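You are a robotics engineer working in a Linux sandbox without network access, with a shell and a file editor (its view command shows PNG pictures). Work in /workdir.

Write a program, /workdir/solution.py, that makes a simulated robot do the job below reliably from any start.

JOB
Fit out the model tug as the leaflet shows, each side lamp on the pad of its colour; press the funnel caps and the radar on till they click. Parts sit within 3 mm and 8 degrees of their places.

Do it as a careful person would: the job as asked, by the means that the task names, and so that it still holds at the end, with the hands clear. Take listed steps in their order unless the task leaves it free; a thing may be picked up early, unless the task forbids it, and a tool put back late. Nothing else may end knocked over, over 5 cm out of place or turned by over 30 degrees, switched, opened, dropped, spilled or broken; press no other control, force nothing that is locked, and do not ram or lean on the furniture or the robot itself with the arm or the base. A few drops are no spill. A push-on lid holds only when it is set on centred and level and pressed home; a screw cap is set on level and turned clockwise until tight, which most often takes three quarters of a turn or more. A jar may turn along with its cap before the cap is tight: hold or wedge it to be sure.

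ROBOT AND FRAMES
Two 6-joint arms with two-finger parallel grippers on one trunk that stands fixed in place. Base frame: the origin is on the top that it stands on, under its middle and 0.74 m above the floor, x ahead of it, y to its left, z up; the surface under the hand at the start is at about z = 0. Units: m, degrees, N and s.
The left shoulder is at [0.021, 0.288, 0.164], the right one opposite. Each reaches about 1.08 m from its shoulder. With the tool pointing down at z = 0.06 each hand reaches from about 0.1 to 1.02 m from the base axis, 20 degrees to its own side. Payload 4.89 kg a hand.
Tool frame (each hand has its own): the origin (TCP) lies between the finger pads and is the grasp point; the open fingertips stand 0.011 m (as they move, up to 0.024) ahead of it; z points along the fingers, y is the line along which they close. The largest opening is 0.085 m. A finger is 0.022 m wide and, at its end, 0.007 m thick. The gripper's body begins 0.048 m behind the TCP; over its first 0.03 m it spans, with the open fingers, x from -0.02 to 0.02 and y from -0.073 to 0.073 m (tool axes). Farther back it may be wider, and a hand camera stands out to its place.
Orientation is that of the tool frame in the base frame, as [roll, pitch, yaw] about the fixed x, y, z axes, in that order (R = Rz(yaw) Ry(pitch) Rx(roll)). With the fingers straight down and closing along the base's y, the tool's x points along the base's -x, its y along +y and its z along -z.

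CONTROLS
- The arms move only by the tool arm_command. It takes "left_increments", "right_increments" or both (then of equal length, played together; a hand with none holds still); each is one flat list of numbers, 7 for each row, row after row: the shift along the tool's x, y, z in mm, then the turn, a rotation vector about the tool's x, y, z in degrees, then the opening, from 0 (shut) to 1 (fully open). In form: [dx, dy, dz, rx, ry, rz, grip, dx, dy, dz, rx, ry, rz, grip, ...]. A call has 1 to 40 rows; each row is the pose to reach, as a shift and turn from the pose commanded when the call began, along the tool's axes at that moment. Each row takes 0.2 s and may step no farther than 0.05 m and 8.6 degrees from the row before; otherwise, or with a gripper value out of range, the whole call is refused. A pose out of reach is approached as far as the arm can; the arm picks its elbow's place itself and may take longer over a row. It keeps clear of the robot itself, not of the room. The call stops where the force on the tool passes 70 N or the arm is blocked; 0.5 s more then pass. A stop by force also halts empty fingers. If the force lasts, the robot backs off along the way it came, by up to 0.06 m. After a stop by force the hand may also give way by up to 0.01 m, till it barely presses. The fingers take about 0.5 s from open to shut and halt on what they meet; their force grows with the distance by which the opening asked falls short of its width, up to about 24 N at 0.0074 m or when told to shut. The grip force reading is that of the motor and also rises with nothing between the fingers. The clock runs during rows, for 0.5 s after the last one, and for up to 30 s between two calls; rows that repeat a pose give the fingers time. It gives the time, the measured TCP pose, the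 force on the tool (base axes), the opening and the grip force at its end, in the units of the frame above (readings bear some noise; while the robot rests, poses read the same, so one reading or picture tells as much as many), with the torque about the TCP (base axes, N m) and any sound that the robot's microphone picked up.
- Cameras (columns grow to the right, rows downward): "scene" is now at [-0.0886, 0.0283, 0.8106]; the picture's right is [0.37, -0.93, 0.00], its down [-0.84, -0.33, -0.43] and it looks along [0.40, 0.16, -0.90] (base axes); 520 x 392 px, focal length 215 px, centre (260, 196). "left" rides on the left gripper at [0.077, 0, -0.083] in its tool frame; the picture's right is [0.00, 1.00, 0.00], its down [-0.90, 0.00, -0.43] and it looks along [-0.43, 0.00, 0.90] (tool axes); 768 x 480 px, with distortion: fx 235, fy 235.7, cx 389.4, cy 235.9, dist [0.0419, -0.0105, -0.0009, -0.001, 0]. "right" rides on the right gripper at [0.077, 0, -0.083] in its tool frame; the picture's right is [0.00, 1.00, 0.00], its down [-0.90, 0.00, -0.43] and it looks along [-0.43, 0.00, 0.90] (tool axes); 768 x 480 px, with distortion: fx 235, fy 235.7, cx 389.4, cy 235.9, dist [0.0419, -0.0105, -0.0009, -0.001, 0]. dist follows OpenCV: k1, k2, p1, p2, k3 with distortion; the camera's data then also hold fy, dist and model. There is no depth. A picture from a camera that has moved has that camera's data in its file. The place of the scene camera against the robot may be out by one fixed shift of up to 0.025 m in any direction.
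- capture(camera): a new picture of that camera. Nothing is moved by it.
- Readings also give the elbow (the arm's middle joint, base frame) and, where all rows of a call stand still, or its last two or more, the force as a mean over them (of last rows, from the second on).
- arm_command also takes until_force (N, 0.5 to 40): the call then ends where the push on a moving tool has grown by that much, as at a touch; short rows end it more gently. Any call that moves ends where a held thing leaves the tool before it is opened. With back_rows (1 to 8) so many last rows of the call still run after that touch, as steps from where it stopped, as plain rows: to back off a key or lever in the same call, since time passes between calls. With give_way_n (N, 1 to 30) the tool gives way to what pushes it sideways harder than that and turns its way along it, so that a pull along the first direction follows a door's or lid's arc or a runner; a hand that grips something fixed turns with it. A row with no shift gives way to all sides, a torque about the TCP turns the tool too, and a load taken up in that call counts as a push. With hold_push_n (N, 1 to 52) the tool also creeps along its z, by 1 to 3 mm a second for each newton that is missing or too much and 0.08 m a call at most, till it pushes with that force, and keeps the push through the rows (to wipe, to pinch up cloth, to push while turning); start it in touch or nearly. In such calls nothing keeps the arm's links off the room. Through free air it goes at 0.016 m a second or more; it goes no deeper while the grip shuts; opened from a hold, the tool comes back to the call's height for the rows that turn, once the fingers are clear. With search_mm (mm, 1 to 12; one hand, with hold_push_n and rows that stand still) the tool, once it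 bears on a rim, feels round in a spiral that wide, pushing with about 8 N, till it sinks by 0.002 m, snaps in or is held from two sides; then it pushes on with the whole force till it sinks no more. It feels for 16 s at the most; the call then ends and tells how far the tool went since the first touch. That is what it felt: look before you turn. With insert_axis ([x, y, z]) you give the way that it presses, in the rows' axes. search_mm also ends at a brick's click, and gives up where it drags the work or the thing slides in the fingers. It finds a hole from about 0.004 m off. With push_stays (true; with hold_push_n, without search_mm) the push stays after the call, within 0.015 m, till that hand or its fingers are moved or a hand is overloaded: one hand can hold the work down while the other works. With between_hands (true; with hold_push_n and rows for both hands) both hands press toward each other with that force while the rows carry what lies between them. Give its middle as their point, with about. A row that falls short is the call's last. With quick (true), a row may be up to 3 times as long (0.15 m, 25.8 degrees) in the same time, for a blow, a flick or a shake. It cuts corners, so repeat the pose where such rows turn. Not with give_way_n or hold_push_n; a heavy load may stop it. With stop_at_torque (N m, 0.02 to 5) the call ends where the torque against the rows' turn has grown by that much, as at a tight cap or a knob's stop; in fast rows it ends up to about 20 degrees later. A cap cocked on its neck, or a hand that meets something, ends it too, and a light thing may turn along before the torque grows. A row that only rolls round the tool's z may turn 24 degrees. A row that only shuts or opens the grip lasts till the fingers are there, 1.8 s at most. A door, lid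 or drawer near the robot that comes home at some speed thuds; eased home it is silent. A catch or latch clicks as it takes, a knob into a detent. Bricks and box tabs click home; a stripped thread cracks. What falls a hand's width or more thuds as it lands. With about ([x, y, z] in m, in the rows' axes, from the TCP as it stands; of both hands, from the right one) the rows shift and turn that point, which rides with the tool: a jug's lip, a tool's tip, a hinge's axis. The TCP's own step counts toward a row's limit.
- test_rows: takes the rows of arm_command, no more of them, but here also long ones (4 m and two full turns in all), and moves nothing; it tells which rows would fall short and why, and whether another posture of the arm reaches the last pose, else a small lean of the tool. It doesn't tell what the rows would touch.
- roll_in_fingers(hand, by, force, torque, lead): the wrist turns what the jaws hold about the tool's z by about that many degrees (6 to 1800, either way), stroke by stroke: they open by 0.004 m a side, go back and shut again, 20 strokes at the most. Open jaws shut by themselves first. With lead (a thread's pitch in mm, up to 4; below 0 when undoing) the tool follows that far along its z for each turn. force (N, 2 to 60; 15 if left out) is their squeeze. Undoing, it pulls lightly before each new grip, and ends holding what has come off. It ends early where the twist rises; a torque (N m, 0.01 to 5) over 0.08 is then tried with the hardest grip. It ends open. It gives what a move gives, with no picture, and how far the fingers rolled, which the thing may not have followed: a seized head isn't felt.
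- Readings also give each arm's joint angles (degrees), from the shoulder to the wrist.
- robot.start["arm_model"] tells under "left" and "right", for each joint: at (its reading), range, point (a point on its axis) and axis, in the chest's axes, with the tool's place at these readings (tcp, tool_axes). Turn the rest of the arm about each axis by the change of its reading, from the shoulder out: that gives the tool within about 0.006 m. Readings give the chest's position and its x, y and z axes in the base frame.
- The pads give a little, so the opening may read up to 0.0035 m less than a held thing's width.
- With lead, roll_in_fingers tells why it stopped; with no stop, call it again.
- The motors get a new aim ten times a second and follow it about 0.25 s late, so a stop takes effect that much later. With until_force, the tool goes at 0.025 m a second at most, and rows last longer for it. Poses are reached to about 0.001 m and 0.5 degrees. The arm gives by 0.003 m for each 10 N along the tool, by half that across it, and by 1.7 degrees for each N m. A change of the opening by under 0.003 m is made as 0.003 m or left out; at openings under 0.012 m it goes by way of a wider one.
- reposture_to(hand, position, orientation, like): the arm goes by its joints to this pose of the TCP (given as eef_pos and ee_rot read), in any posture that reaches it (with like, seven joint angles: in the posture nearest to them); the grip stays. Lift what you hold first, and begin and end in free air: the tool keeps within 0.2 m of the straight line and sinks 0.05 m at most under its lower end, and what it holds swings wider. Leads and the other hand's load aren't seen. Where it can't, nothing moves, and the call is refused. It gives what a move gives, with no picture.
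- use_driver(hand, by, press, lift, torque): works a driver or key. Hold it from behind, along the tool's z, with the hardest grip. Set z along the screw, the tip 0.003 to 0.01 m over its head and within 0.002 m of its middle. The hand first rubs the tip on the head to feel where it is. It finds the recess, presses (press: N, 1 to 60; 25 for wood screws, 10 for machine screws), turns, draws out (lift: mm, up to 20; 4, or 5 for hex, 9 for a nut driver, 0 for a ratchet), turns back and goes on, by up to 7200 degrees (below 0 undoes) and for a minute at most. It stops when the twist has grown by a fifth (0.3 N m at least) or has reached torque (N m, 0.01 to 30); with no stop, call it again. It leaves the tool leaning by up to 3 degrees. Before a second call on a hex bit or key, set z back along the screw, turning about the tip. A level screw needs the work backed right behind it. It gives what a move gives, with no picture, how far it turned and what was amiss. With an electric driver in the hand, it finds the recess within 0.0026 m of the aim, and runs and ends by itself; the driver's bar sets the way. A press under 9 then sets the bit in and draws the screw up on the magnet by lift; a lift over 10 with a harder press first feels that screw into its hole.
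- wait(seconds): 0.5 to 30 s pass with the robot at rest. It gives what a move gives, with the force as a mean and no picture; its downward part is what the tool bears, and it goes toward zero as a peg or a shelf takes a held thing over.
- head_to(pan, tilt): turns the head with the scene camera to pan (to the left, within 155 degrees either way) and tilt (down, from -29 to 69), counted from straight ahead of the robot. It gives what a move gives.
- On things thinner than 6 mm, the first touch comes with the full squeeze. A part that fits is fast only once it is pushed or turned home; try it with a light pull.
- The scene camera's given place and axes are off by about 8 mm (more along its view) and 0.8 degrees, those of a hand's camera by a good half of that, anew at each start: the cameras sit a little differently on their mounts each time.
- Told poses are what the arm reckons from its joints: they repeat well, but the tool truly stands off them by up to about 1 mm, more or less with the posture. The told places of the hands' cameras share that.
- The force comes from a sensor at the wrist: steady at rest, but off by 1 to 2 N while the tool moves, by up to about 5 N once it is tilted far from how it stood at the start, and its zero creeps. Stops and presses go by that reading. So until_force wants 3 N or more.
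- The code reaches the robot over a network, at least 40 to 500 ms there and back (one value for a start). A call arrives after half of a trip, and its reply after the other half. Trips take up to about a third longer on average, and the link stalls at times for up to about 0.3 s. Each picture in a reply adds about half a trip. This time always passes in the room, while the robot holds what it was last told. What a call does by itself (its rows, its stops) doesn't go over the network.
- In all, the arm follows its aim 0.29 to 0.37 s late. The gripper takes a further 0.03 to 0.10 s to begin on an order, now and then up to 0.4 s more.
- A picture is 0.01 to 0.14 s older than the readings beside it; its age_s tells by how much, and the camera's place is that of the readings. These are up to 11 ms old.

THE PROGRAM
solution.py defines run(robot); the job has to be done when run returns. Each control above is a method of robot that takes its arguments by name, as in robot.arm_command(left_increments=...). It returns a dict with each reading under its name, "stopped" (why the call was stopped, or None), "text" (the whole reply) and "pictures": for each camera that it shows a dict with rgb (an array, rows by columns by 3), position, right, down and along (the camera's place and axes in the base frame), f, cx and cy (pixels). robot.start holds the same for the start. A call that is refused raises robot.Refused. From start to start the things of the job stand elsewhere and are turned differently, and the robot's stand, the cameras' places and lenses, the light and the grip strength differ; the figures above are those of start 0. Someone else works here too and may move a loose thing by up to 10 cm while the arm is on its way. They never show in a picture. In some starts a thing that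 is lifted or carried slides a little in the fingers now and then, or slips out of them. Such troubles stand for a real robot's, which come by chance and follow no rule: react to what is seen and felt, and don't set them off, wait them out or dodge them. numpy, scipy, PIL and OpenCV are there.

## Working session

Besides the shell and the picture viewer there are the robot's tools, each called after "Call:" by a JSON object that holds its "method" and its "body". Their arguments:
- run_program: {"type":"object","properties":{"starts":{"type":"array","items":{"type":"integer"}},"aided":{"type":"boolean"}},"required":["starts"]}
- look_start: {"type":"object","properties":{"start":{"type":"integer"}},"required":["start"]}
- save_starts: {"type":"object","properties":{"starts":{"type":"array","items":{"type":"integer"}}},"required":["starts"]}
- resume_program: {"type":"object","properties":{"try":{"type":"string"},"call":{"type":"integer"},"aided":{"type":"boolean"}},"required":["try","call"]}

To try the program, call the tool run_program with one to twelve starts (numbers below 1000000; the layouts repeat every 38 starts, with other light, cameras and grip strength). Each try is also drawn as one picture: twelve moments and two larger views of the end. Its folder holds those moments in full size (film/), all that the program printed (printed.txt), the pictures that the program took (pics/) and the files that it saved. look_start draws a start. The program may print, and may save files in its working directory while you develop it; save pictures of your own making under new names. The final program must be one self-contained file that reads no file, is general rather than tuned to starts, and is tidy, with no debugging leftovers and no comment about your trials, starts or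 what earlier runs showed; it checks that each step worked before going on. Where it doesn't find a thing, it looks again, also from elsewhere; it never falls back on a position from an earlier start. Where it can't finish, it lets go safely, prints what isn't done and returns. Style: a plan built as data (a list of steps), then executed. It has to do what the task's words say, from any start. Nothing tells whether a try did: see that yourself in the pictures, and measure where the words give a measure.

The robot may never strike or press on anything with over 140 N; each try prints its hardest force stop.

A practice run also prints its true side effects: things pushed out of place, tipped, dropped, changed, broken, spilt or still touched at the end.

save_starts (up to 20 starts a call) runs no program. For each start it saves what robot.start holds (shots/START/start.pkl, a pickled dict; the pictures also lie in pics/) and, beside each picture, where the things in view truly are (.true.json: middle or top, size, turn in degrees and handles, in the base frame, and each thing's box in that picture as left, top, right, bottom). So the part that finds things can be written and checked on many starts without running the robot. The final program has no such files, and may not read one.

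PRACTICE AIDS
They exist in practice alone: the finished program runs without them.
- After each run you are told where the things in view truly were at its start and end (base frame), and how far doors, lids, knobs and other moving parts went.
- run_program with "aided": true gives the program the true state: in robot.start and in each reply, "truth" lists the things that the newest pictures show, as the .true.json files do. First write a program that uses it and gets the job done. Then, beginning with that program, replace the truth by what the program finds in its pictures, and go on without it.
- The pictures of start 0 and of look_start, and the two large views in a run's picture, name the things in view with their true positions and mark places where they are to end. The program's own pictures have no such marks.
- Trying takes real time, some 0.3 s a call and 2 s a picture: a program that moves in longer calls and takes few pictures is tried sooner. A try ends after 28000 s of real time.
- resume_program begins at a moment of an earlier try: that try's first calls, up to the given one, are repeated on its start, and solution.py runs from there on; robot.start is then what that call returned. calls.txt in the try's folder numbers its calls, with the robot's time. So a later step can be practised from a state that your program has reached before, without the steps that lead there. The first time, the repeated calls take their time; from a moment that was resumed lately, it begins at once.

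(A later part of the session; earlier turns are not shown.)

View /workdir/runs/034_start327/film.png

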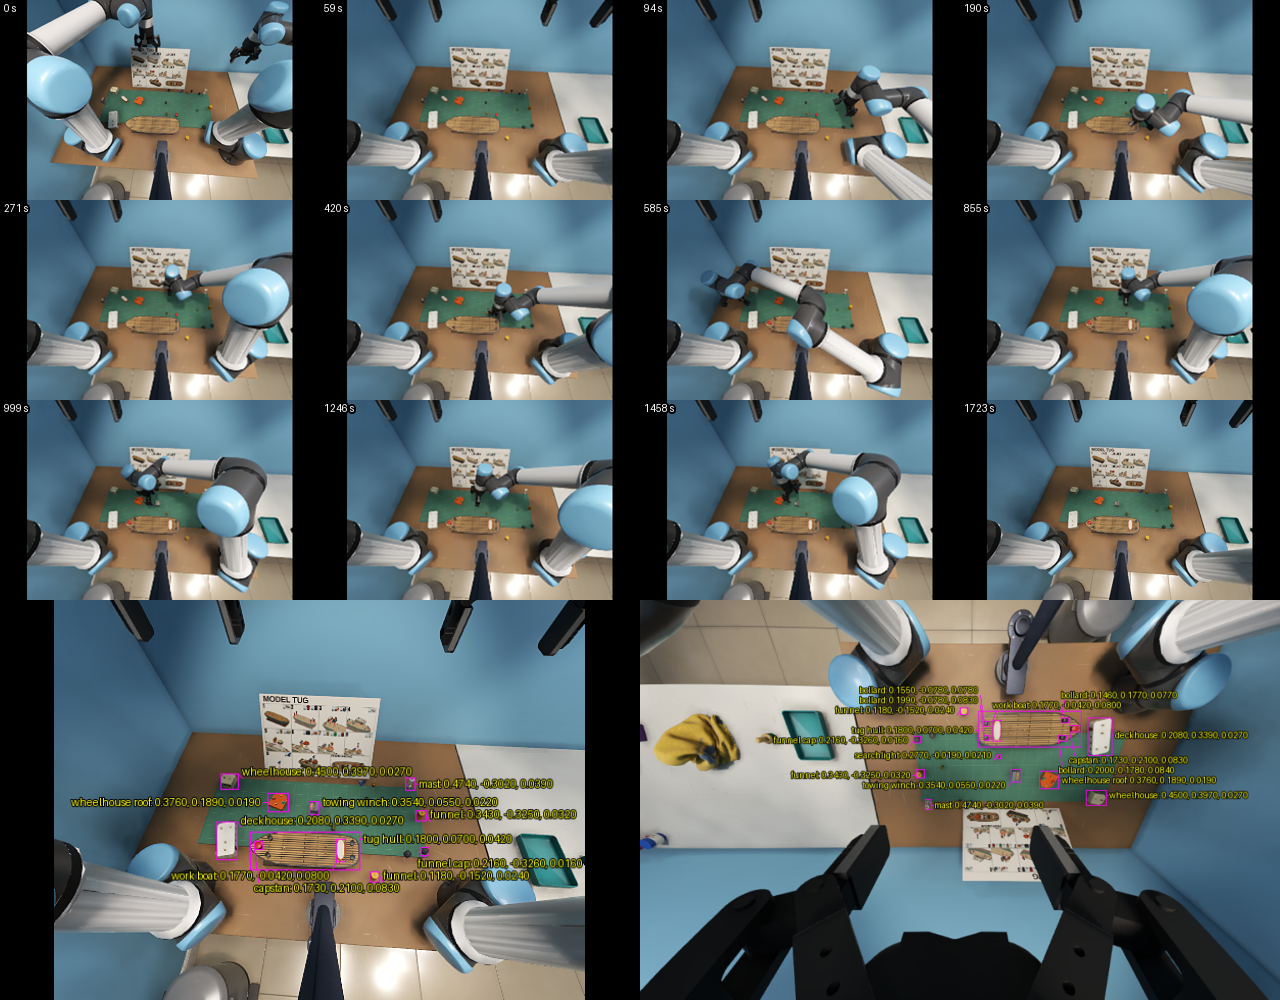

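```bash
cd /workdir; ls runs/034_start327; ls runs/034_start327/pics | wc -l; head -5 runs/034_start327/calls.txt | cut -c1-300; cat runs/034_start327/printed.txt; cat src/h_space.py src/i_moves.py
```

```text
calls.txt
film
film.png
pics
printed.txt
solution.py
480
1 2.3 s arm_command
2 4.6 s arm_command
3 9.1 s arm_command
4 9.5 s capture
5 13.4 s arm_command
bollard: the part slipped out of the fingers
winch: the part slipped out of the fingers
winch: the part slipped out of the fingers
winch: the part slipped out of the fingers
winch: the winch lies otherwise than it seemed
winch: the winch lies otherwise than it seemed
winch: the winch lies otherwise than it seemed
winch: the winch lies otherwise than it seemed
winch: the winch lies otherwise than it seemed
winch: the winch lies otherwise than it seemed
Not done: winch, deckhouse, funnel, funnel, wheelhouse, funnel cap, funnel cap, roof, searchlight, green lamp, red lamp, mast, radar


# ---------------------------------------------------------------- keeping clear

FAR, FINGER_CORNERS = 0.015, 48
SWINGS, HOUSING = np.arange(JOINT_LOW[0], JOINT_HIGH[0], 2), WRIST_OFFSET * np.array([1, 1.25, 1.5])
HEAD = [((0, 0, 0.11), (-0.11, 0, 0.8), 0.02), ((-0.09, 0, 0.78), (-0.09, 0, 0.85), 0.08)]  # post and housing: from, to, radius


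@lru_cache(maxsize=None)
def hand_balls(opening):
    """The room that the robot's controller leaves round a hand, as balls (x, y, z, radius)."""
    y, tip = opening / 2, fingertip_z(opening)
    finger = np.array([(0, y + 0.004, tip - 0.008, 0.033), (0, y + 0.018, tip - 0.05, 0.042), (0, 0.045, -0.075, 0.045)])
    return np.r_[finger, finger * (1, -1, 1, 1), [(0.078, 0, -0.09, 0.028), (0, 0, -0.11, 0.068), (0, 0, -0.17, 0.068)]]


@lru_cache(maxsize=None)
def hand_boxes(opening):
    """Boxes round the half of the hand with y > 0, as centres and half sizes, and the corners of both halves."""
    y, tip = opening / 2 / MM, fingertip_z(opening) / MM
    spans = MM * np.array([
        [(-8.5, 8.5), (y, y + 7.5), (tip - 3, tip)], [(-11, 11), (y, y + 7.5), (tip - 38, tip - 2.5)],
        [(-7.5, 7.5), (y + 7, y + 13), (tip - 40, tip - 5)], [(-21, 21), (y + 1, y + 15), (-48, tip - 37)],
        [(-15, 15), (y + 1, y + 35), (-48, tip - 43)], [(-15, 15), (y + 1, max(54, y + 35)), (-50, tip - 56)],
        [(-24, 24), (0, max(65, y + 35)), (-96, -46)], [(-64, 0), (0, 20), (-124, -76)],
        [(-42, 42), (0, 42), (-250, -96)], [(36, 108), (0, 18), (-134, -78)]])
    corners = np.vstack([np.array(box(*span)) * (1, side, 1) for span in spans for side in (1, -1)])
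    return np.float32(spans.mean(axis=2)), np.float32(np.ptp(spans, axis=2) / 2), corners


def box_gap(points, centres, halves):
    outside = np.maximum(np.abs(points[:, None] - centres) - halves, 0)
    return np.sqrt(np.einsum("ijk,ijk->ij", outside, outside).min(initial=FAR ** 2))


def capsule_gap(balls, capsules):
    a, b, radii = (np.array(column, float) for column in zip(*capsules))
    offsets = balls[:, None, :3] - a
    along = np.clip((offsets * (b - a)).sum(axis=2) / ((b - a) ** 2).sum(axis=1), 0, 1)
    return (np.linalg.norm(offsets - along[..., None] * (b - a), axis=2) - radii - balls[:, 3:]).min()


def arm_capsules(joints):
    return [(a, b, 0.08) for a, b in zip([joints[0] * (1, 1, 0), *joints], joints)]


def sweep(A, B, side):
    """Tool poses, a row apart, along which the joints turn evenly from A to B; None if an end is out of reach."""
    a, b = joints_for(A, side, OVERRUN), joints_for(B, side, OVERRUN)
    if a is None or b is None:
        return None
    fine = [forward(a + (b - a) * t, side) for t in np.linspace(0, 1, 9)]
    count = int(8 * max(max(distance(P, Q) / 0.04, twist(P, Q) / 7.5) for P, Q in zip(fine, fine[1:]))) + 1
    return [forward(a + (b - a) * (k + 1) / count, side) for k in range(count)] + [B]


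class Space:
    """The room as it is known now, for one arm while the other is parked. The fingers may come close to what lies at a seat's level."""

    def __init__(self, world, side, without=None, level=None):
        self.world, self.side, self.middle = world, side, tool_down((0.38, 0.08 * side, 0.3))
        things = [apply(body.pose, body.shape.cloud) for body in world.bodies if body not in (world.leaflet, without)]
        self.points = np.float32(np.vstack([*things, apply(world.leaflet.pose, world.leaflet.shape.edges[:, :3])]))
        self.tree = cKDTree(self.points[::4])
        if level is not None:
            self.points[np.abs(self.points[:, 2] - level) < 0.007, 2] -= 0.007
        self.walls = world.mat.pose[:2, 3] + (0.36, 0.585)
        joints, tool = arm_frames(PARK_JOINTS)
        self.others = HEAD + arm_capsules(np.r_[joints, [tool[:3, 3]]] * (1, -side, 1))
        # The shoulder's housing swings low over the table: the narrowest gap on the way to each angle of the first joint.
        angles = np.radians(SWINGS)[:, None]
        x, y = BASE_XY[0] - HOUSING * np.sin(angles), side * (BASE_XY[1] - HOUSING * np.cos(angles))
        housing = np.stack(np.broadcast_arrays(x, y, SHOULDER_Z), -1)
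        gaps = cKDTree(self.points[self.points[:, 2] > 0.06]).query(housing)[0].min(axis=1) - 0.088
        self.swing_gaps = np.minimum.accumulate(gaps[::-1])[::-1]

    def room_gaps(self, points):
        """How far each point is from the walls and the leaflet."""
        leaflet = self.world.leaflet
        return np.min([-leaflet.shape.solids[1].depth(apply(inverse(leaflet.pose), points)) - 0.002,
                       self.walls[0] - points[:, 0], self.walls[1] - points[:, 1], points[:, 1] + 0.68], axis=0)

    def hand_gap(self, T, opening, held=None, grazing=False):
        """How far, up to FAR, the hand and what it holds are from the things. Grazing fingers may come close to the floor."""
        centres, halves, corners = hand_boxes(round(opening, 3))
        points = apply(np.float32(inverse(T)), self.points)
        points = points[(points[:, 2] < 0.11) & (np.abs(points[:, 1]) < 0.095) & (np.abs(points[:, 0]) < 0.125)]
        near = points[points[:, 2] < 0.04]
        near[:, 1] = np.abs(near[:, 1])
        gap, corners = box_gap(near, centres, halves), apply(T, corners)
        if held:
            gap = min(gap, box_gap(apply(inverse(held.pose), points), held.shape.centre, np.ptp(held.shape.corners, axis=0) / 2))
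            corners = np.r_[corners, apply(T @ held.pose, held.shape.corners)]
        heights = corners[:, 2] - self.world.floor(corners)
        heights[:FINGER_CORNERS] *= 10 if grazing else 1
        return min(gap, self.room_gaps(corners).min(), heights.min())

    def arm_gap(self, T, opening=WIDEST, overrun=0):
        """How far the arm is from the robot itself and from the room at this tool pose; -1 where it can't get there."""
        q = joints_for(T, self.side, overrun)
        if q is None:
            return -1
        joints = arm_frames(q)[0] * (1, self.side, 1)
        upper, fore, wrist = (np.c_[np.vstack([np.linspace(joints[k], joints[k + 1], count) for k, count in links]), np.full(size, radius)]
                              for links, size, radius in ((((1, 7), (2, 2)), 9, 0.06), (((3, 7),), 7, 0.055), (((4, 3), (5, 3)), 6, 0.065)))
        balls = hand_balls(round(opening, 3))
        hand, links = np.c_[apply(T, balls[:, :3]), balls[:, 3]], np.r_[upper, fore, wrist, [[*joints[2], 0.086]]]
        room = np.min([self.room_gaps(links[:, :3]), self.tree.query(links[:, :3], distance_upper_bound=0.1)[0], links[:, 2]], axis=0)
        return min(capsule_gap(np.r_[hand, wrist], arm_capsules(joints)[:3]), capsule_gap(np.r_[hand, links], self.others),
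                   (room - links[:, 3]).min() - 0.01, np.interp(q[0], SWINGS, self.swing_gaps))

    def cost(self, poses, opening):
        """What it costs to pass these tool poses: more for narrow gaps, infinite where the robot can't."""
        arm = hand = FAR
        for T in poses:
            arm = min(arm, self.arm_gap(T, opening))
            hand = min(hand, self.hand_gap(T, opening, grazing=True)) if arm > -0.008 else 0
            if hand < 0.0012:
                return np.inf
        return max(0, 1 - hand / 0.008) ** 2 * 3 + (1 - arm / FAR) ** 2

    def route(self, start, goal, opening, held, squeezes=(0,)):
        """The lowest clear way from one tool pose to another, or None. If need be, so much of the room to spare is given up."""
        hand = min(0.012, self.hand_gap(start, opening, held), self.hand_gap(goal, opening, held)) * 0.9
        arm = min(0.005, self.arm_gap(start, opening, OVERRUN), self.arm_gap(goal, opening, OVERRUN)) - 0.002
        heights = (0, 0.1, 0.13, 0.16, 0.2, 0.25, 0.32)[2 if distance(start, goal) > 0.06 else 0:]

        def raised(T, height):
            choices = (shifted(T, UP * max(0, share * (height - T[2, 3]))) for share in (1, 0.7, 0.4))
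            return next((choice for choice in choices if self.arm_gap(choice, opening) >= arm - squeeze), T)

        for squeeze, via, height in itertools.product(squeezes, ([], [self.middle]), heights):
            corners = [start, raised(start, height), *via, raised(goal, height), goal]
            legs = [sweep(A, B, self.side) for A, B in zip(corners, corners[1:]) if not np.allclose(A, B)]
            if None not in legs:
                path = [start, *itertools.chain(*legs)]
                probes = path[1:] + [between(A, B, 0.5) for A, B in zip(path, path[1:])]
                if (all(self.hand_gap(T, opening, held) >= min(hand, max(hand - squeeze, 0.3 * hand)) for T in probes) and
                        all(self.arm_gap(T, opening, OVERRUN) >= arm - squeeze for T in path[1:])):
                    return path[1:] + [goal]
        return None


# ---------------------------------------------------------------- choosing grasps

@dataclass(frozen=True)
class Grip:
    """Pads that close along the part's y, turned by one of the yaws, on a point, and reach past it by depth; in mm.

    They stay above the floor, a height in the part's frame."""
    yaws: tuple
    width: float
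    point: tuple
    depth: float
    penalty: float = 0
    floor: float = 0


def by_pegs(top, *places):
    return [Grip(ANY, 6, (x, y, top + 5.5), 4, 2 + np.hypot(x, y) / 20, top + 0.5) for x, y in places]


ANY, ACROSS, ALONG = tuple(range(0, 360, 15)), (0, 180), (90, 270)
GRIPS = {
    "bollard": [Grip(ANY, 15.8, (0, 0, 18), 14)],
    "capstan": [Grip(ANY, 22, (0, 0, 22), 16)],
    "work boat": [Grip(ALONG, 24, (0, y, 9), 7, abs(y) / 10) for y in (0, 10, -10, 19, -19)],
    "winch": [Grip(ACROSS, 42, (0, 0, 7), 5), Grip(ALONG, 28, (0, 0, 7), 5)],
    "deckhouse": [Grip(ACROSS, 58, (x, 0, 16), 12, abs(x) / 25) for x in (0, 25, -25)],
    "funnel": [Grip(ANY, 22, (0, 0, 24), 12)],
    "wheelhouse": [Grip(ACROSS, 46, (-2, 0, 16), 12), Grip(ALONG, 49, (0.5, 0, 16), 12, 0.5)],
    "funnel cap": [Grip(ANY, 22.8, (0, 0, 7), 5.5)],
    "roof": [Grip(ACROSS, 58, (-2, 0, 7), 5.5), Grip(ALONG, 62, (1, 0, 7), 5.5, 0.5)],
    "searchlight": [Grip(ACROSS, 14, (0, 0, 17), 12), Grip(ALONG, 14, (0, 0, 17), 12, 1)],
    "red lamp": [Grip(ANY, 12.8, (0, 0, 11), 7)],
    "green lamp": [Grip(ANY, 12.8, (0, 0, 11), 7)],
    "mast": [Grip(ANY, 17.3, (0, 0, 9), 6), Grip(ANY, 18.2, (0, 0, 53.5), 9, 2)],
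    "radar": [Grip(ACROSS, 37.6, (0, 0, 16.5), 10), Grip(ALONG, 16, (0, 0, 7), 5.5, 0.5)],
}
# Grips that serve only to fetch a part out of a corner or to stand it up.
SPARE_GRIPS = {"deckhouse": by_pegs(27.8, (16, 0), (42, 0), (-38, 15), (-38, -15)), "wheelhouse": by_pegs(29.8, (12, 0), (-12, 0)),
               "roof": by_pegs(11.8, (21, 0), (-19, 0), (0, 21), (0, -21)), "work boat": [Grip(ACROSS, 66, (0, 0, 11), 7, 3)],
               "funnel cap": [Grip(ANY, 22.8, (0, 0, 10), 5.5, 1.5)],
               **{lamp: [Grip(ANY, 12.8, (0, 0, z), 6, 1) for z in (13, 15)] for lamp in ("red lamp", "green lamp")}}
LET_GO, TIP_ROOM = 0.007, 0.0011
TIGHT = 4  # a move that costs more than this has little room
# Leans of the tool against a part's axis, to fit it and to stand it up.
FITTING, RIGHTING = (0, 12, -12, 25, -25), (-35, -28, -20, 33, 40, 47, 55, 62, 70)


@dataclass(frozen=True)
class Move:
    """How a hand takes a part, by which way it comes and leaves, and where it sets the part down."""
    hand: str
    part: Body
    tool: np.ndarray  # in the part's frame
    width: float
    opening: float = WIDEST
    way: np.ndarray = None
    goal: np.ndarray = None
    final: bool = False
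    cost: float = 0


def cheapest(options, *stages):
    """The lowest total cost among (cost, option) pairs and its option. Each stage adds to the cost and fills the option in."""
    heap = sorted((cost, k, 0, option) for k, (cost, option) in enumerate(options) if cost < np.inf)
    while heap:
        cost, k, done, option = heapq.heappop(heap)
        if done == len(stages):
            return cost + 0.1 * done, option
        extra, option = stages[done](option)
        if extra < np.inf:
            heapq.heappush(heap, (cost + extra - 0.1, k, done + 1, option))
    return np.inf, None


def standoff(part, T):
    """How far from a part at the pose T a hand stops to look, with its fingers clear of it."""
    return max(0.055, np.ptp(apply(T, part.shape.corners)[:, 2]) + 0.02)


def corridor(T, way):
    return [shifted(T, way * share) for share in (0, 0.2, 0.5, 1)]


def at_rest(shape, rotation):
    """The pose in which a shape, so turned, rests on the origin."""
    return pose(-rotation @ shape.centre * (1, 1, 0) - UP * (shape.corners @ rotation[2]).min(), rotation)


def finger_corners(*openings):
    return np.vstack([hand_boxes(round(opening, 3))[2][:FINGER_CORNERS] for opening in openings])


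def pinch(points):
    """Where pads, their tips at z = 0, meet these points: middle, width and how askew; None if they would slide off."""
    wide, inner = (points[(np.abs(points[:, 0]) < 0.0105 - margin) & (points[:, 2] < -margin)] for margin in (0, 0.002))
    if len(inner) < 10 or max(wide[:, 1].max() - inner[:, 1].max(), inner[:, 1].min() - wide[:, 1].min()) > 0.0008:
        return None
    low, high = wide[:, 1].min(), wide[:, 1].max()
    one, other = (wide[np.abs(wide[:, 1] - side) < 0.0005][:, ::2] for side in (low, high))
    return ((low + high) / 2, high - low, cKDTree(one).query(other)[0].min() / (high - low)) if 0.008 < high - low < 0.075 else None


class Planner:
    def __init__(self, world, active, refused):
        self.world, self.active, self.refused = world, active, refused
        self.spaces = {hand: Space(world, side) for hand, side in SIDES.items()}
        self.grounds = [world.ground(aboard) for aboard in (False, True)]

    def posture_cost(self, hand, T):
        """More for a leaning tool, a wound wrist or a stretched arm; infinite out of reach and where a move went wrong before."""
        q = joints_for(T, SIDES[hand])
        if q is None or any(hand == name and distance(T, other) < 0.015 and twist(T, other) < 10 for name, other in self.refused):
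            return np.inf
        return ((180 - tilt(T)) / 50) ** 2 + (q[5] / 220) ** 4 + max(0, 1 - q[2] / 70) + max(0, 3 - q[2] / 10)

    def heights(self, part, points):
        """How far sets of points are above the ground on which the part lies, with some room for the mat's edge."""
        ground = np.maximum(self.grounds[bool(part.centre[2] > ABOARD)](points), self.world.floor(points, 0.002))
        return (points[..., 2] - ground).min(axis=-1)

    def grasps(self, part, grips, leans):
        """(cost, tool in the part's frame, width) for these grips, each as deep as the floor allows."""
        level = heading(part.pose[2, :3])
        for grip in grips:
            width, depths, yaws = grip.width * MM, np.arange(grip.depth, 2.9, -0.5), np.add(grip.yaws, level * (part.name in ROUND))
            if tilt(part.pose) > 45:
                yaws = [yaw for yaw in (level, level + 180) if np.abs(wrap(yaws - yaw)).min() < 20]
            for yaw, lean in itertools.product(yaws, leans):
                centred = tool_down(np.array(grip.point) * MM, yaw, lean)
                asides = (0,) if lean == 0 else (0, 4, -4, 7.5, -7.5) if grip.floor else (0, 4, -4)
                for aside in asides if (part.pose @ centred)[2, 2] < -0.3 else ():
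                    shifts = np.c_[np.full(len(depths), aside), 0 * depths, depths - fingertip_z(width) / MM] * MM
                    corners = apply(centred, finger_corners(width) + shifts[:, None])
                    above_floor = corners[..., 2].min(axis=1) - grip.floor * MM
                    free = np.minimum(above_floor, self.heights(part, apply(part.pose, corners))) > TIP_ROOM
                    if free.any():
                        cost = grip.penalty + 0.05 * abs(aside) + 4 * (1 / depths[free.argmax()] - 1 / grip.depth)
                        yield cost, centred @ pose(shifts[free.argmax()]), width

    def pinches(self, part, attitudes, resting=None):
        """(cost, tool in the part's frame, width) for any pinch that will hold, with the tool in one of these attitudes.

        The fingers stay above the floor, also when the part has been turned to the resting pose."""
        surface, reach = np.r_[part.shape.skin[:, :3], part.shape.edges[:, :3]], min(0.7 * part.shape.radius, 0.016)
        for attitude, aside in itertools.product(attitudes, np.linspace(-reach, reach, 7)):
            centred = pose(part.centre, attitude[:3, :3]) @ pose((aside, 0, 0))
            points = apply(inverse(centred) @ part.pose, surface)
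            points = points[np.abs(points[:, 0]) < 0.011]
            for depth in np.arange(0.008, points[:, 2].min(initial=0) + 0.003, -0.0012):
                if contact := pinch(points - (0, 0, depth)):
                    middle, width, askew = contact
                    tool = inverse(part.pose) @ centred @ pose((0, middle, depth - fingertip_z(width)))
                    corners = apply(tool, finger_corners(width, width + 0.01))
                    later = np.inf if resting is None else apply(resting, corners)[:, 2].min()
                    if askew < 0.3 and min(self.heights(part, apply(part.pose, corners)), later) > TIP_ROOM:
                        yield 4 * askew + np.hypot(aside, middle) / reach - 100 * depth, tool, width
                        break

    def move(self, part, grasps, goals, level=None):
        """The cheapest move with one of the grasps to one of the (cost, pose) goals, or None. Level is that of a seat."""
        foot, settings = apply(part.pose, part.shape.corners)[:, 2].min(), {}
        occupied, vacated = ({hand: Space(self.world, side, *state) for hand, side in SIDES.items()}
                             for state in ((None, foot if foot > 0.03 else None), (part, level)))

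        def taking(move):
            T = part.pose @ move.tool
            ways = standoff(part, part.pose) * unit(np.array([UP - T[:3, 1] * T[2, 1], -T[:3, 2]]))
            choices = itertools.product(np.minimum(move.width + np.array([0.018, 0.01]), WIDEST), ways)
            return cheapest([(0.1 * k, replace(move, opening=opening, way=way)) for k, (opening, way) in enumerate(choices)],
                            lambda choice: (occupied[choice.hand].cost(corridor(T, choice.way), choice.opening), choice))

        def setting(move):
            def clearance(T):
                return vacated[move.hand].cost(corridor(T, UP * standoff(part, T @ inverse(move.tool))), move.width + LET_GO), T

            spun = part.name in ROUND and tilt(goals[0][1]) < 45
            tool = turn("z", -heading(move.tool[:3, 1])) @ move.tool if spun else move.tool
            key = move.hand, move.width, tuple(tool.round(5).ravel())
            if key not in settings:
                ends = [(cost + self.posture_cost(move.hand, goal @ tool), goal @ tool) for cost, goal in goals]
                settings[key] = cheapest(ends, clearance)
            cost, end = settings[key]
            return cost, None if end is None else replace(move, goal=end @ inverse(move.tool), final=level is not None)

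        def leaving(move):
            space, held = vacated[move.hand], Body(part.name, part.shape, inverse(move.tool), rides=True)
            return 0 if space.route(shifted(part.pose @ move.tool, move.way), space.middle, move.opening, held) else np.inf, move

        options = [(cost + self.posture_cost(hand, part.pose @ tool) + 0.3 * (hand != self.active), Move(hand, part, tool, width))
                   for cost, tool, width in grasps for hand in SIDES]
        total, move = cheapest(options, taking, setting, leaving)
        return move and replace(move, cost=total)

    def free_places(self, part):
        """(cost, pose) for some spots on the mat with room all round, the roomiest and nearest, at the turns that fit."""
        spots = apply(self.world.mat.pose, [T[:3, 3] for T in grid(range(-100, 101, 20), range(-340, 341, 20), (MAT_HEIGHT / MM,))])
        space, halves = Space(self.world, 1, part), np.ptp(part.shape.corners, axis=0) * (0.5, 0.5, 2)
        room = np.minimum(cKDTree(space.points[:, :2]).query(spots[:, :2])[0], space.room_gaps(spots) - 0.03) - halves[:2].min()
        costs = 0.04 / np.maximum(room, 0.001) + 2 * np.linalg.norm(spots - part.centre, axis=1) + 5 * spots[:, 1] ** 2
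        chosen = []
        for k in np.argsort(costs):
            if all(np.linalg.norm(spots[k] - other) > 0.05 for _, other in chosen):
                chosen.append((costs[k], spots[k]))
        places = [(cost - chosen[0][0], pose(spot, rot("z", spin))) for cost, spot in chosen[:10] for spin in ANY[::2]]
        gaps = [box_gap(apply(inverse(T), space.points), part.shape.centre, halves) for _, T in places]
        return [(cost + 2 * (1 - gap / FAR), T) for (cost, T), gap in zip(places, gaps)
                if gap > 0.006 and self.world.off_mat(apply(T, part.shape.corners)).max() < 0]

    def onto(self, part, seat):
        """The move of a standing part straight to its seat."""
        spins = ANY if part.name in ROUND else ACROSS if part.name in TWO_WAY else (0,)
        grasps = self.grasps(part, GRIPS[part.name], FITTING) if tilt(part.pose) < 45 else []
        return self.move(part, grasps, [(0, seat @ turn("z", spin)) for spin in spins], seat[2, 3])

    def stand_up(self, part):
        """The move that stands the part upright on a free spot."""
        grips = GRIPS[part.name] + SPARE_GRIPS.get(part.name, [])
        return self.move(part, self.grasps(part, grips, FITTING + RIGHTING), self.free_places(part))

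    def unload(self, hand, tool, held):
        """Where a hand can set down what it holds: standing if it is held so, else as it hangs."""
        part, space = replace(held, pose=tool @ held.pose), self.spaces[hand]
        resting = np.eye(4) if tilt(part.pose) < 45 else at_rest(part.shape, part.pose[:3, :3])
        goals = [(cost + self.posture_cost(hand, T @ resting @ inverse(held.pose)), T @ resting) for cost, T in self.free_places(part)]
        return cheapest(goals, lambda goal: (min(9, space.cost(corridor(goal @ inverse(held.pose), 0.05 * UP), WIDEST / 2)), goal))[1]

    def handy_places(self, part, lean):
        """Free places, with what it costs to take the part from there next with a tool that leans so."""
        next_grasp = tool_down((0, 0, 0.025), 0, lean)
        return [(cost + min(self.posture_cost(hand, place @ next_grasp) + space.cost([place @ next_grasp], 0.04)
                            for hand, space in self.spaces.items()), place) for cost, place in self.free_places(part)]

    def tip_over(self, part):
        """The move that lays a part which stands on its head on one of its sides, from where it can be stood up."""
        if tilt(part.pose) < 135:
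            return None
        places, moves = self.handy_places(part, -28), []
        for spin in range(0, 360, 45 if part.name in ROUND else 90):
            resting = at_rest(part.shape, rot("y", -90) @ rot("z", spin))
            if (part.shape.rests @ resting[2, :3]).max() > 0.94:
                attitudes = [part.pose @ inverse(resting) @ tool_down(UP, yaw, sign * lean)
                             for yaw, sign in ((0, 1), (180, -1)) for lean in range(27, 68, 8)]
                moves.append(self.move(part, self.pinches(part, attitudes, resting), [(cost, T @ resting) for cost, T in places]))
        return min(filter(None, moves), key=lambda move: move.cost, default=None)

    def shift(self, part):
        """The move that brings the part to a free spot, standing or lying level, and turned so that a hand can go on from there."""
        level = np.array([[0, 0, 1], [-1, 0, 0], [0, 0, -1]])[round(tilt(part.pose) / 90)]
        flat = rot("z", 180 - heading(part.pose[:3, 2])) @ part.pose[:3, :3]
        resting = at_rest(part.shape, np.eye(3) if level[2] > 0 else turn_onto(flat[:, 2], level) @ flat)
        yaws = np.add(ANY, heading(self.world.mat.pose[:3, 0]))
        attitudes = [tool_down(UP, *angles) for angles in itertools.product(yaws, (0, 20, -20, 38), (0, 14, -14))]
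        goals = [(cost, T @ resting) for cost, T in self.handy_places(part, 28 * level[0])]
        return self.move(part, self.pinches(part, attitudes), goals)

    def press(self, part, top):
        """The hand and the tool pose with which shut fingertips touch the top of a fitted part."""
        options = []
        for hand, yaw, lean in itertools.product(SIDES, ANY, FITTING):
            attitude = part.pose[:3, :3] @ tool_down((0, 0, 0), yaw, lean)[:3, :3]
            T = pose(top - attitude @ (0.008 * np.tanh(-10 * part.pose[:3, 2] @ attitude[:, 0]), 0, fingertip_z(0)), attitude)
            options.append((self.posture_cost(hand, T) + abs(lean) / 12 + 0.5 * (hand != self.active), (hand, T)))
        spaces = {hand: Space(self.world, side, part) for hand, side in SIDES.items()}
        return cheapest(options, lambda option: (min(9, spaces[option[0]].cost(corridor(option[1], 0.04 * UP), 0)), option))[1]

    def rescue(self, due):
        """The move that fetches out a part which the growing tug would shut in before its turn, or None."""
        for part, planning in itertools.product(self.world.loose, (Planner.stand_up, Planner.shift)):
            if part.name != due and not part.can_wait:
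                later = planning(Planner(self.world.at_turn_of(part), self.active, []), part)
                now = None if later and later.cost < TIGHT else planning(self, part)
                if now and (later is None or now.cost < later.cost - 1.5):
                    return now
                part.can_wait = later is not None
        return None

    def next_move(self, parts, seat):
        """The next move toward getting one of these like parts onto the seat, be it only to clear a neighbour away; or None."""
        parts = sorted(parts, key=lambda part: tilt(part.pose) / 30 - SIDES.get(self.active, 0) * part.centre[1])
        neighbours = [other for other in self.world.loose if other not in parts and
                      any(np.linalg.norm(other.centre - part.centre) < other.shape.radius + part.shape.radius + 0.04 for part in parts)]
        moves = itertools.chain((self.onto(part, seat) for part in parts),
                                *(map(planning, group) for group in (parts, neighbours)
                                  for planning in (self.stand_up, self.tip_over, self.shift)))
        return next(filter(None, moves), None)
```

```bash
cd /workdir && export OMP_NUM_THREADS=1; ls runs/034_start327/pics | head -8; cat runs/034_start327/pics/$(ls runs/034_start327/pics | grep json | sed -n 200p); echo; grep -n "winch" src/d_parts.py; sed -n 1,141p src/c_shapes.py; cat src/k_hand.py src/z_dev.py
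```

```text
000_left.json
000_left.png
000_right.json
000_right.png
000_scene.json
000_scene.png
005_right.json
005_right.png
{"position": [0.3566, -0.0516, 0.1543], "right": [-1.0, 0.0019, -0.0014], "down": [0.0006, 0.7969, 0.6041], "along": [0.0022, 0.6041, -0.7969], "f": 235.0, "cx": 389.4, "cy": 235.9, "fy": 235.7, "dist": [0.0419, -0.0105, -0.0009, -0.001, 0], "model": "radial", "age_s": 0.043}
61:    "winch": Shape([Solid("slate", prism(both_sides([(-14, 19), (-12, 21), (12, 21), (14, 19)]), 0, 12.2)),
78:SOCKETS = {"work boat": both_sides([(0, 16)]), "winch": both_sides([(0, 10)]),


# ---------------------------------------------------------------- shapes, made of convex pieces (given in mm)

class Solid:
    """A convex piece of one paint. A plain piece hides and hinders, but its edges are not looked for."""

    def __init__(self, paint, corners, plain=False):
        self.paint, self.corners, self.plain = PAINT_INDEX[paint], np.array(corners, float) * MM, plain
        self.hull = ConvexHull(self.corners)
        self.planes = np.unique(self.hull.equations.round(7), axis=0)
        self.centre = (self.corners.min(0) + self.corners.max(0)) / 2
        self.radius = np.linalg.norm(self.corners - self.centre, axis=1).max()

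    def moved(self, T):
        return Solid(list(PAINTS)[self.paint], apply(T, self.corners) / MM, self.plain)

    def depth(self, points):
        """How far the points lie inside."""
        return -(points @ self.planes[:, :3].T + self.planes[:, 3]).max(axis=1)

    def hides(self, points, eye):
        """Whether the sight lines from the points to the eye pass through this piece."""
        start = points @ self.planes[:, :3].T + self.planes[:, 3] + 0.05 * MM
        change = self.planes[:, :3] @ eye + self.planes[:, 3] - start
        crossing = -start / np.where(change == 0, 1e-12, change)
        return np.where(change < 0, crossing, 0).max(axis=1, initial=0) < np.where(change >= 0, crossing, 1).min(axis=1, initial=1)

    def edge_samples(self, spacing):
        """Rows of point, direction, the normals of the two faces, length and paint."""
        rows = []
        for i, (face, neighbours) in enumerate(zip(self.hull.simplices, self.hull.neighbors)):
            for k, j in enumerate(neighbours):
                a, b = self.hull.equations[[i, j], :3]
                if j > i and a @ b < 0.9999:
                    p, q = self.corners[np.delete(face, k)]
                    length = np.linalg.norm(q - p)
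                    n = max(1, round(length / spacing))
                    rows += [[*p + (q - p) * (s + 0.5) / n, *(q - p) / length, *a, *b, length / n, self.paint] for s in range(n)]
        return np.array(rows)

    def skin_samples(self, spacing):
        """Rows of point, normal and paint, spread evenly over the surface."""
        a, b, c = self.corners[self.hull.simplices].transpose(1, 0, 2)
        areas = np.cumsum(np.linalg.norm(np.cross(b - a, c - a), axis=1) / 2)
        k = np.arange(max(1, round(areas[-1] / spacing ** 2))) + 0.5
        face = np.searchsorted(areas, k * areas[-1] / len(k))
        r, s = np.sqrt(k * 0.7548777 % 1)[:, None], (k * 0.5698403 % 1)[:, None]
        points = (1 - r) * a[face] + r * ((1 - s) * b[face] + s * c[face])
        return np.c_[points, self.hull.equations[face, :3], np.full(len(k), self.paint)]


class Shape:
    def __init__(self, solids, spacing=1.5):
        self.solids, self.spacing = solids, spacing * MM
        self.corners = np.vstack([solid.corners for solid in solids])
        self.centre = (self.corners.min(0) + self.corners.max(0)) / 2
        self.radius = np.linalg.norm(self.corners - self.centre, axis=1).max()

    def exposed(self, rows, lift=0):
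        return rows[np.max([solid.depth(rows[:, :3] + lift) for solid in self.solids], axis=0) < 0.02 * MM]

    @cached_property
    def edges(self):
        return self.exposed(np.vstack([solid.edge_samples(self.spacing) for solid in self.solids if not solid.plain]))

    @cached_property
    def skin(self):
        rows = np.vstack([solid.skin_samples(self.spacing) for solid in self.solids])
        return self.exposed(rows, 0.1 * MM * rows[:, 3:6])

    @cached_property
    def middle(self):
        """The centre of the shape without its pegs."""
        return Shape([solid for solid in self.solids if solid.paint != PAINT_INDEX["peg"]]).centre

    @cached_property
    def pegs(self):
        """The same shape with only its pegs' edges."""
        shape = Shape(self.solids)
        shape.edges = self.edges[self.edges[:, 13] == PAINT_INDEX["peg"]]
        return shape

    @cached_property
    def cloud(self):
        """Points all over the surface, some millimetres apart."""
        points = np.r_[self.edges[:, :3], self.skin[:, :3]]
        return np.float32(points[np.unique(points // (2.2 * self.spacing), axis=0, return_index=True)[1]])

    @cached_property
    def rests(self):
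        """The directions that point up in the poses in which the shape can lie, upright first."""
        hull, balance = ConvexHull(self.corners), self.skin[:, :3].mean(axis=0)
        normals, heights = hull.equations[:, :3], -hull.equations[:, :3] @ balance - hull.equations[:, 3]
        stable = [n for n, h in zip(normals, heights) if np.all(normals @ (h * n) <= heights + 1e-6)]
        return np.vstack([UP, np.unique(-np.array(stable).round(3), axis=0)])

    @cached_property
    def probes(self):
        """Some points of the skin, edge samples of a shell just outside it, and the paints that set it off from wood."""
        drawn = [solid for solid in self.solids if not solid.plain]
        main = [solid for solid in drawn if solid.paint != PAINT_INDEX["peg"]]
        skin = self.skin[np.max([solid.depth(self.skin[:, :3]) for solid in drawn], axis=0) > -0.01 * MM]
        shell = Solid("mat", np.vstack([solid.corners for solid in main]) / MM).edge_samples(self.radius / 4)
        shell[:, :3] += unit(shell[:, 6:9] + shell[:, 9:12]) * (1.5 * MM + 0.03 * self.radius)
        order = np.random.default_rng(0).permutation
        shares = np.bincount(skin[:, 6].astype(int), skin[:, 6] != PAINT_INDEX["rope"]) / len(skin)
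        return np.float32(order(skin)[:240]), np.float32(order(shell)[:240]), sorted({s.paint for s in main if shares[s.paint] > 0.1})

    def hides(self, points, eye):
        hidden, sight = np.zeros(len(points), bool), unit(eye - points)
        for solid in self.solids:
            offset = solid.centre - points
            ahead = np.maximum(np.einsum("ij,ij->i", offset, sight), 0)
            near = np.flatnonzero(~hidden & (np.einsum("ij,ij->i", offset, offset) - ahead ** 2 < solid.radius ** 2))
            if len(near):
                hidden[near] = solid.hides(points[near], eye)
        return hidden


def prism(outline, low, high):
    return [(x, y, z) for x, y in outline for z in (low, high)]


def box(xs, ys, zs):
    return list(itertools.product(xs, ys, zs))


def both_sides(half):
    return half + [(x, -y) for x, y in half]


def lathe(profile, at=(0, 0, 0), axis="z", facets=24):
    """A round piece from its (radius, height) pairs."""
    angles = np.arange(facets) * 2 * np.pi / facets
    points = np.array([(r * np.cos(a), r * np.sin(a), h) for r, h in profile for a in angles])
    return np.roll(points, "zxy".index(axis), axis=1) + at


def cylinder(diameter, low, high, **where):
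    return lathe([(diameter / 2, low), (diameter / 2, high)], **where)


# ---------------------------------------------------------------- driving a hand

class Trouble(Exception):
    """Something went otherwise than planned."""


class Obstructed(Trouble):
    """The hand can't go, or take hold, where it was meant to."""


class Failure(Trouble):
    """All that was tried for a part has come to nothing."""


class Hand:
    """One arm with its gripper and camera. Tool is its measured pose, aim the one last commanded."""

    def __init__(self, robot, name):
        self.robot, self.name, self.side = robot, name, SIDES[name]
        self.opening, self.held, self.clicked = WIDEST, None, False
        self.note(robot.start)
        self.aim, self.camera = self.tool, Camera(robot.start["pictures"][name], self.tool)

    def note(self, reply):
        position, angles, self.width = (reply[f"{self.name}_{key}"] for key in ("eef_pos", "ee_rot", "grip_width"))
        self.force = np.array(reply[f"{self.name}_contact_force"])  #dev
        self.tool = pose(position, Rotation.from_euler("xyz", angles, degrees=True).as_matrix())
        self.clicked |= any(line.startswith("heard") and ("snap" in line or "click" in line) for line in reply["text"].splitlines())

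    def send(self, poses, **options):
        """One command, with a row for each tool pose. Returns why it was cut short, if it was."""
        rows = [[*D[:3, 3] / MM, *np.degrees(rotvec(D[:3, :3])), self.opening / WIDEST] for D in inverse(self.aim) @ poses]
        try:
            reply = self.robot.arm_command(**{f"{self.name}_increments": np.ravel(rows).tolist()}, **options)
        except self.robot.Refused as refusal:
            raise Obstructed(f"a move was refused: {refusal}") from None
        self.note(reply)
        cut = reply["stopped"] or ("the arm fell short" if "out of reach" in reply["text"] else "")
        self.aim = self.tool if cut or "hold_push_n" in options else rigid(poses[-1])
        if "left the tool" in cut:
            raise Trouble("the part slipped out of the fingers")
        return cut

    def play(self, path):
        """Moves through tool poses in free air. If it is stopped, it goes a little way back."""
        way = [self.aim, *path]
        for first in range(0, len(path), 20):
            if cut := self.send(path[first:first + 20]):
                reached = int(np.argmin([distance(T, self.tool) + twist(T, self.tool) / 300 for T in way[:first + 21]]))
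                for T in way[max(0, reached - 3):reached + 1][::-1]:
                    self.send(self.rows_to(T))
                raise Obstructed(cut)
        if distance(self.tool, path[-1]) > 0.0025 or twist(self.tool, path[-1]) > 1.5:
            self.aim = self.tool
            self.send(self.rows_to(path[-1]) + path[-1:])

    def rows_to(self, goal, step=0.03):
        count = min(int(max(distance(self.aim, goal) / step, twist(self.aim, goal) / 6)) + 1, 39)
        return [between(self.aim, goal, (k + 1) / count) for k in range(count)]

    def line(self, goal, step=0.03):
        self.play(self.rows_to(goal, step) + [goal])

    def feel(self, goal, force, step=MM):
        """Moves straight toward a tool pose till the push has grown by this force. Returns whether it did."""
        cut = self.send(self.rows_to(goal, step), until_force=force)
        if cut and "as was asked" not in cut:
            raise Obstructed(cut)
        return bool(cut)

    def set_opening(self, opening):
        self.opening = min(opening, WIDEST)
        self.send([self.aim] * 2)

    def look(self):
        picture = self.robot.capture(camera=self.name)["pictures"][self.name]
        riders = [Body("hand", hand_shape(round(self.width, 3)), np.eye(4), rides=True), *filter(None, [self.held])]
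        return View(self.camera.straighten(picture["rgb"]), self.camera, self.tool, riders)


class Dev:
    """Recorder for practice runs."""
    def __init__(self): self.calls=[]; self.kept=[]; self.quiet=False; self.clock=0; self.truth=None; self.lines=None; self.states={}; self.replay=None; self.n=0
    def wrap(self, robot):
        import time
        dev=self; self.lines=open('log.txt' if not self.replay else '/workdir/tmp/replay.txt','w',buffering=1); self.time=time
        start=dict(robot.start)
        if len(start.get('pictures') or {})<2:
            start['pictures']={h:robot.capture(camera=h)['pictures'][h] for h in SIDES}; start.update({k:v for k,v in robot.wait(seconds=.5).items() if k!='pictures'})
        dev.start=start
        class R:
            start=dev.start; Refused=robot.Refused
            def __getattr__(s,name):
                def call(**kw):
                    dev.n+=1
                    try: r=getattr(robot,name)(**kw)
                    except robot.Refused as e:
                        dev.calls.append((name,kw,str(e))); raise
                    dev.clock=r.get('clock',dev.clock); dev.truth=r.get('truth') or dev.truth
                    dev.calls.append((name,kw,dev.light(r)))
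                    if r.get('stopped') and 'asked' not in r['stopped'] or 'heard' in r['text'] or 'out of reach' in r['text'] or 'leant' in r['text']: dev.log('REPLY',r['stopped'],[l for l in r['text'].split('\n') if not l.startswith(('left_','right_','chest','head ','clock','left joints','right joints'))])
                    return r
                return call
        self.truth=robot.start.get('truth'); self.calls.append(('start',{},self.light(start)))
        return R()
    def light(self,r):
        r=dict(r)
        if r.get('pictures'): r['pictures']={k:{a:b for a,b in p.items() if a!='rgb'} for k,p in r['pictures'].items()}
        return r
    def log(self,*a):
        def f(v):
            if isinstance(v,(float,np.floating)): return f'{v:.2f}'
            if isinstance(v,np.ndarray): return '['+' '.join(f'{x:.1f}' for x in v.ravel())+']'
            return str(v)
        if self.lines: self.lines.write(f'{self.n} {self.clock:.0f}s '+' '.join(map(f,a))+'\n')
    def change(self,A,B):
        D=inverse(A)@B; return np.r_[D[:3,3]*1000,np.degrees(rotvec(D[:3,:3]))]
    def describe(self,m):
        T=m.part.pose@m.tool; G=m.goal@m.tool
        return f"{'final' if m.final else 'aside'} {m.hand} at {(m.part.centre*1000).round()} w{m.width*1000:.0f} tilt{tilt(m.part.pose):.0f} lean{180-tilt(T):.0f}>{180-tilt(G):.0f} sure={m.part.sure} cost{m.cost:.1f}"
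    def keep(self,tag,view,bodies,before=None):
        self.kept.append((self.n,tag,view.tool,view.camera.pose,[(b.name,b.pose,b.rides) for b in bodies],before))
    def surveyed(self,job):
        w=job.world; self.log('survey',self.time.process_time(),'missing',w.missing(),'hull',w.hull.centre*1000,heading(w.hull.pose[:3,0]),tilt(w.hull.pose),' '.join(f'{b.name}:{b.mark:.2f}' for b in w.loose if b.mark<.8))
    def text(self): return [l for l in self.calls[-1][2]['text'].split('\n') if not l.startswith(('left_','right_','chest','head ','clock','left joints','right joints'))]
    def seated(self,job,place,offset): pass
    def checkpoint(self,job,number):
        import pickle,resource
        w=job.world
        if not w.hull: return
        self.log('STEP',number,PLAN[number].part if number<len(PLAN) else '','cpu',self.time.process_time(),'MB',resource.getrusage(0).ru_maxrss//1024)
        self.states[number]=dict(n=self.n,mat=w.mat.pose,leaflet=w.leaflet.pose,hull=w.hull.pose,marks=[b.mark for b in w.loose],loose=[(b.name,b.pose,b.sure) for b in w.loose],fitted=[(b.name,b.pose) for b in w.fitted],
            cams={n:h.camera.pose for n,h in job.hands.items()},hand=job.hand and job.hand.name,opening={n:h.opening for n,h in job.hands.items()})
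        pickle.dump((self.calls,self.kept,self.states),open('record.pkl','wb'))
    FLIP=[]
    def flip(self,pl,part):
        places,moves=pl.free_places(part),[]
        if tilt(part.pose)>45:
            resting=at_rest(part.shape,rot('x',180)); yaw=heading(resting[:3,:3]@part.pose[2,:3])+0
            if part.name not in ROUND: yaw=round(yaw/90)*90
            opts=[(resting,yaw)]
        else: opts=[(r,180) for r in (at_rest(part.shape,rot('y',-90)@rot('z',s)) for s in range(0,360,90)) if (part.shape.rests@r[2,:3]).max()>.94]
        for resting,y0 in opts:
            att=[part.pose@inverse(resting)@tool_down(UP,y0+yaw,sign*lean) for yaw,sign in ((0,1),(180,-1)) for lean in range(21,74,4)]
            moves.append(pl.move(part,pl.pinches(part,att,resting),[(c,T@resting) for c,T in places]))
        if not any(moves): return pl.shift(part)
        return min(filter(None,moves),key=lambda m:m.cost,default=None)
    def upset(self,job):
        w=job.world
        for name in self.FLIP:
            spot=None
            for k in range(5):
                try:
                    job.recover()
                    P=w.parts(name)
                    if not P: break
                    part=P[0] if spot is None else min(P,key=lambda b:np.linalg.norm(b.centre-spot))
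                    spot=part.centre
                    if not part.sure:
                        job.inspect(part); part=min(w.parts(name),key=lambda b:np.linalg.norm(b.centre-spot))
                    if tilt(part.pose)>135: break
                    last=tilt(part.pose)>45; m=self.flip(Planner(w,job.hand.name,job.refused),part)
                    self.log('flip',name,m and self.describe(m))
                    if not m: break
                    job.pick(m); job.put_down(m.goal); spot=w.loose[-1].centre
                    if tilt(m.goal)>135:
                        self.keep('flipped',job.hand.look(),[w.loose[-1]])
                        for v in job.views_of(w.loose[-1],4): pass
                        self.log('flipped',name,spot*1000); break
                except Trouble as t:
                    self.log('TROUBLE',t)
        if self.FLIP: job.survey(0.01)
        return bool(self.FLIP)
    def finish(self,job): self.checkpoint(job,99)


dev=Dev()
```

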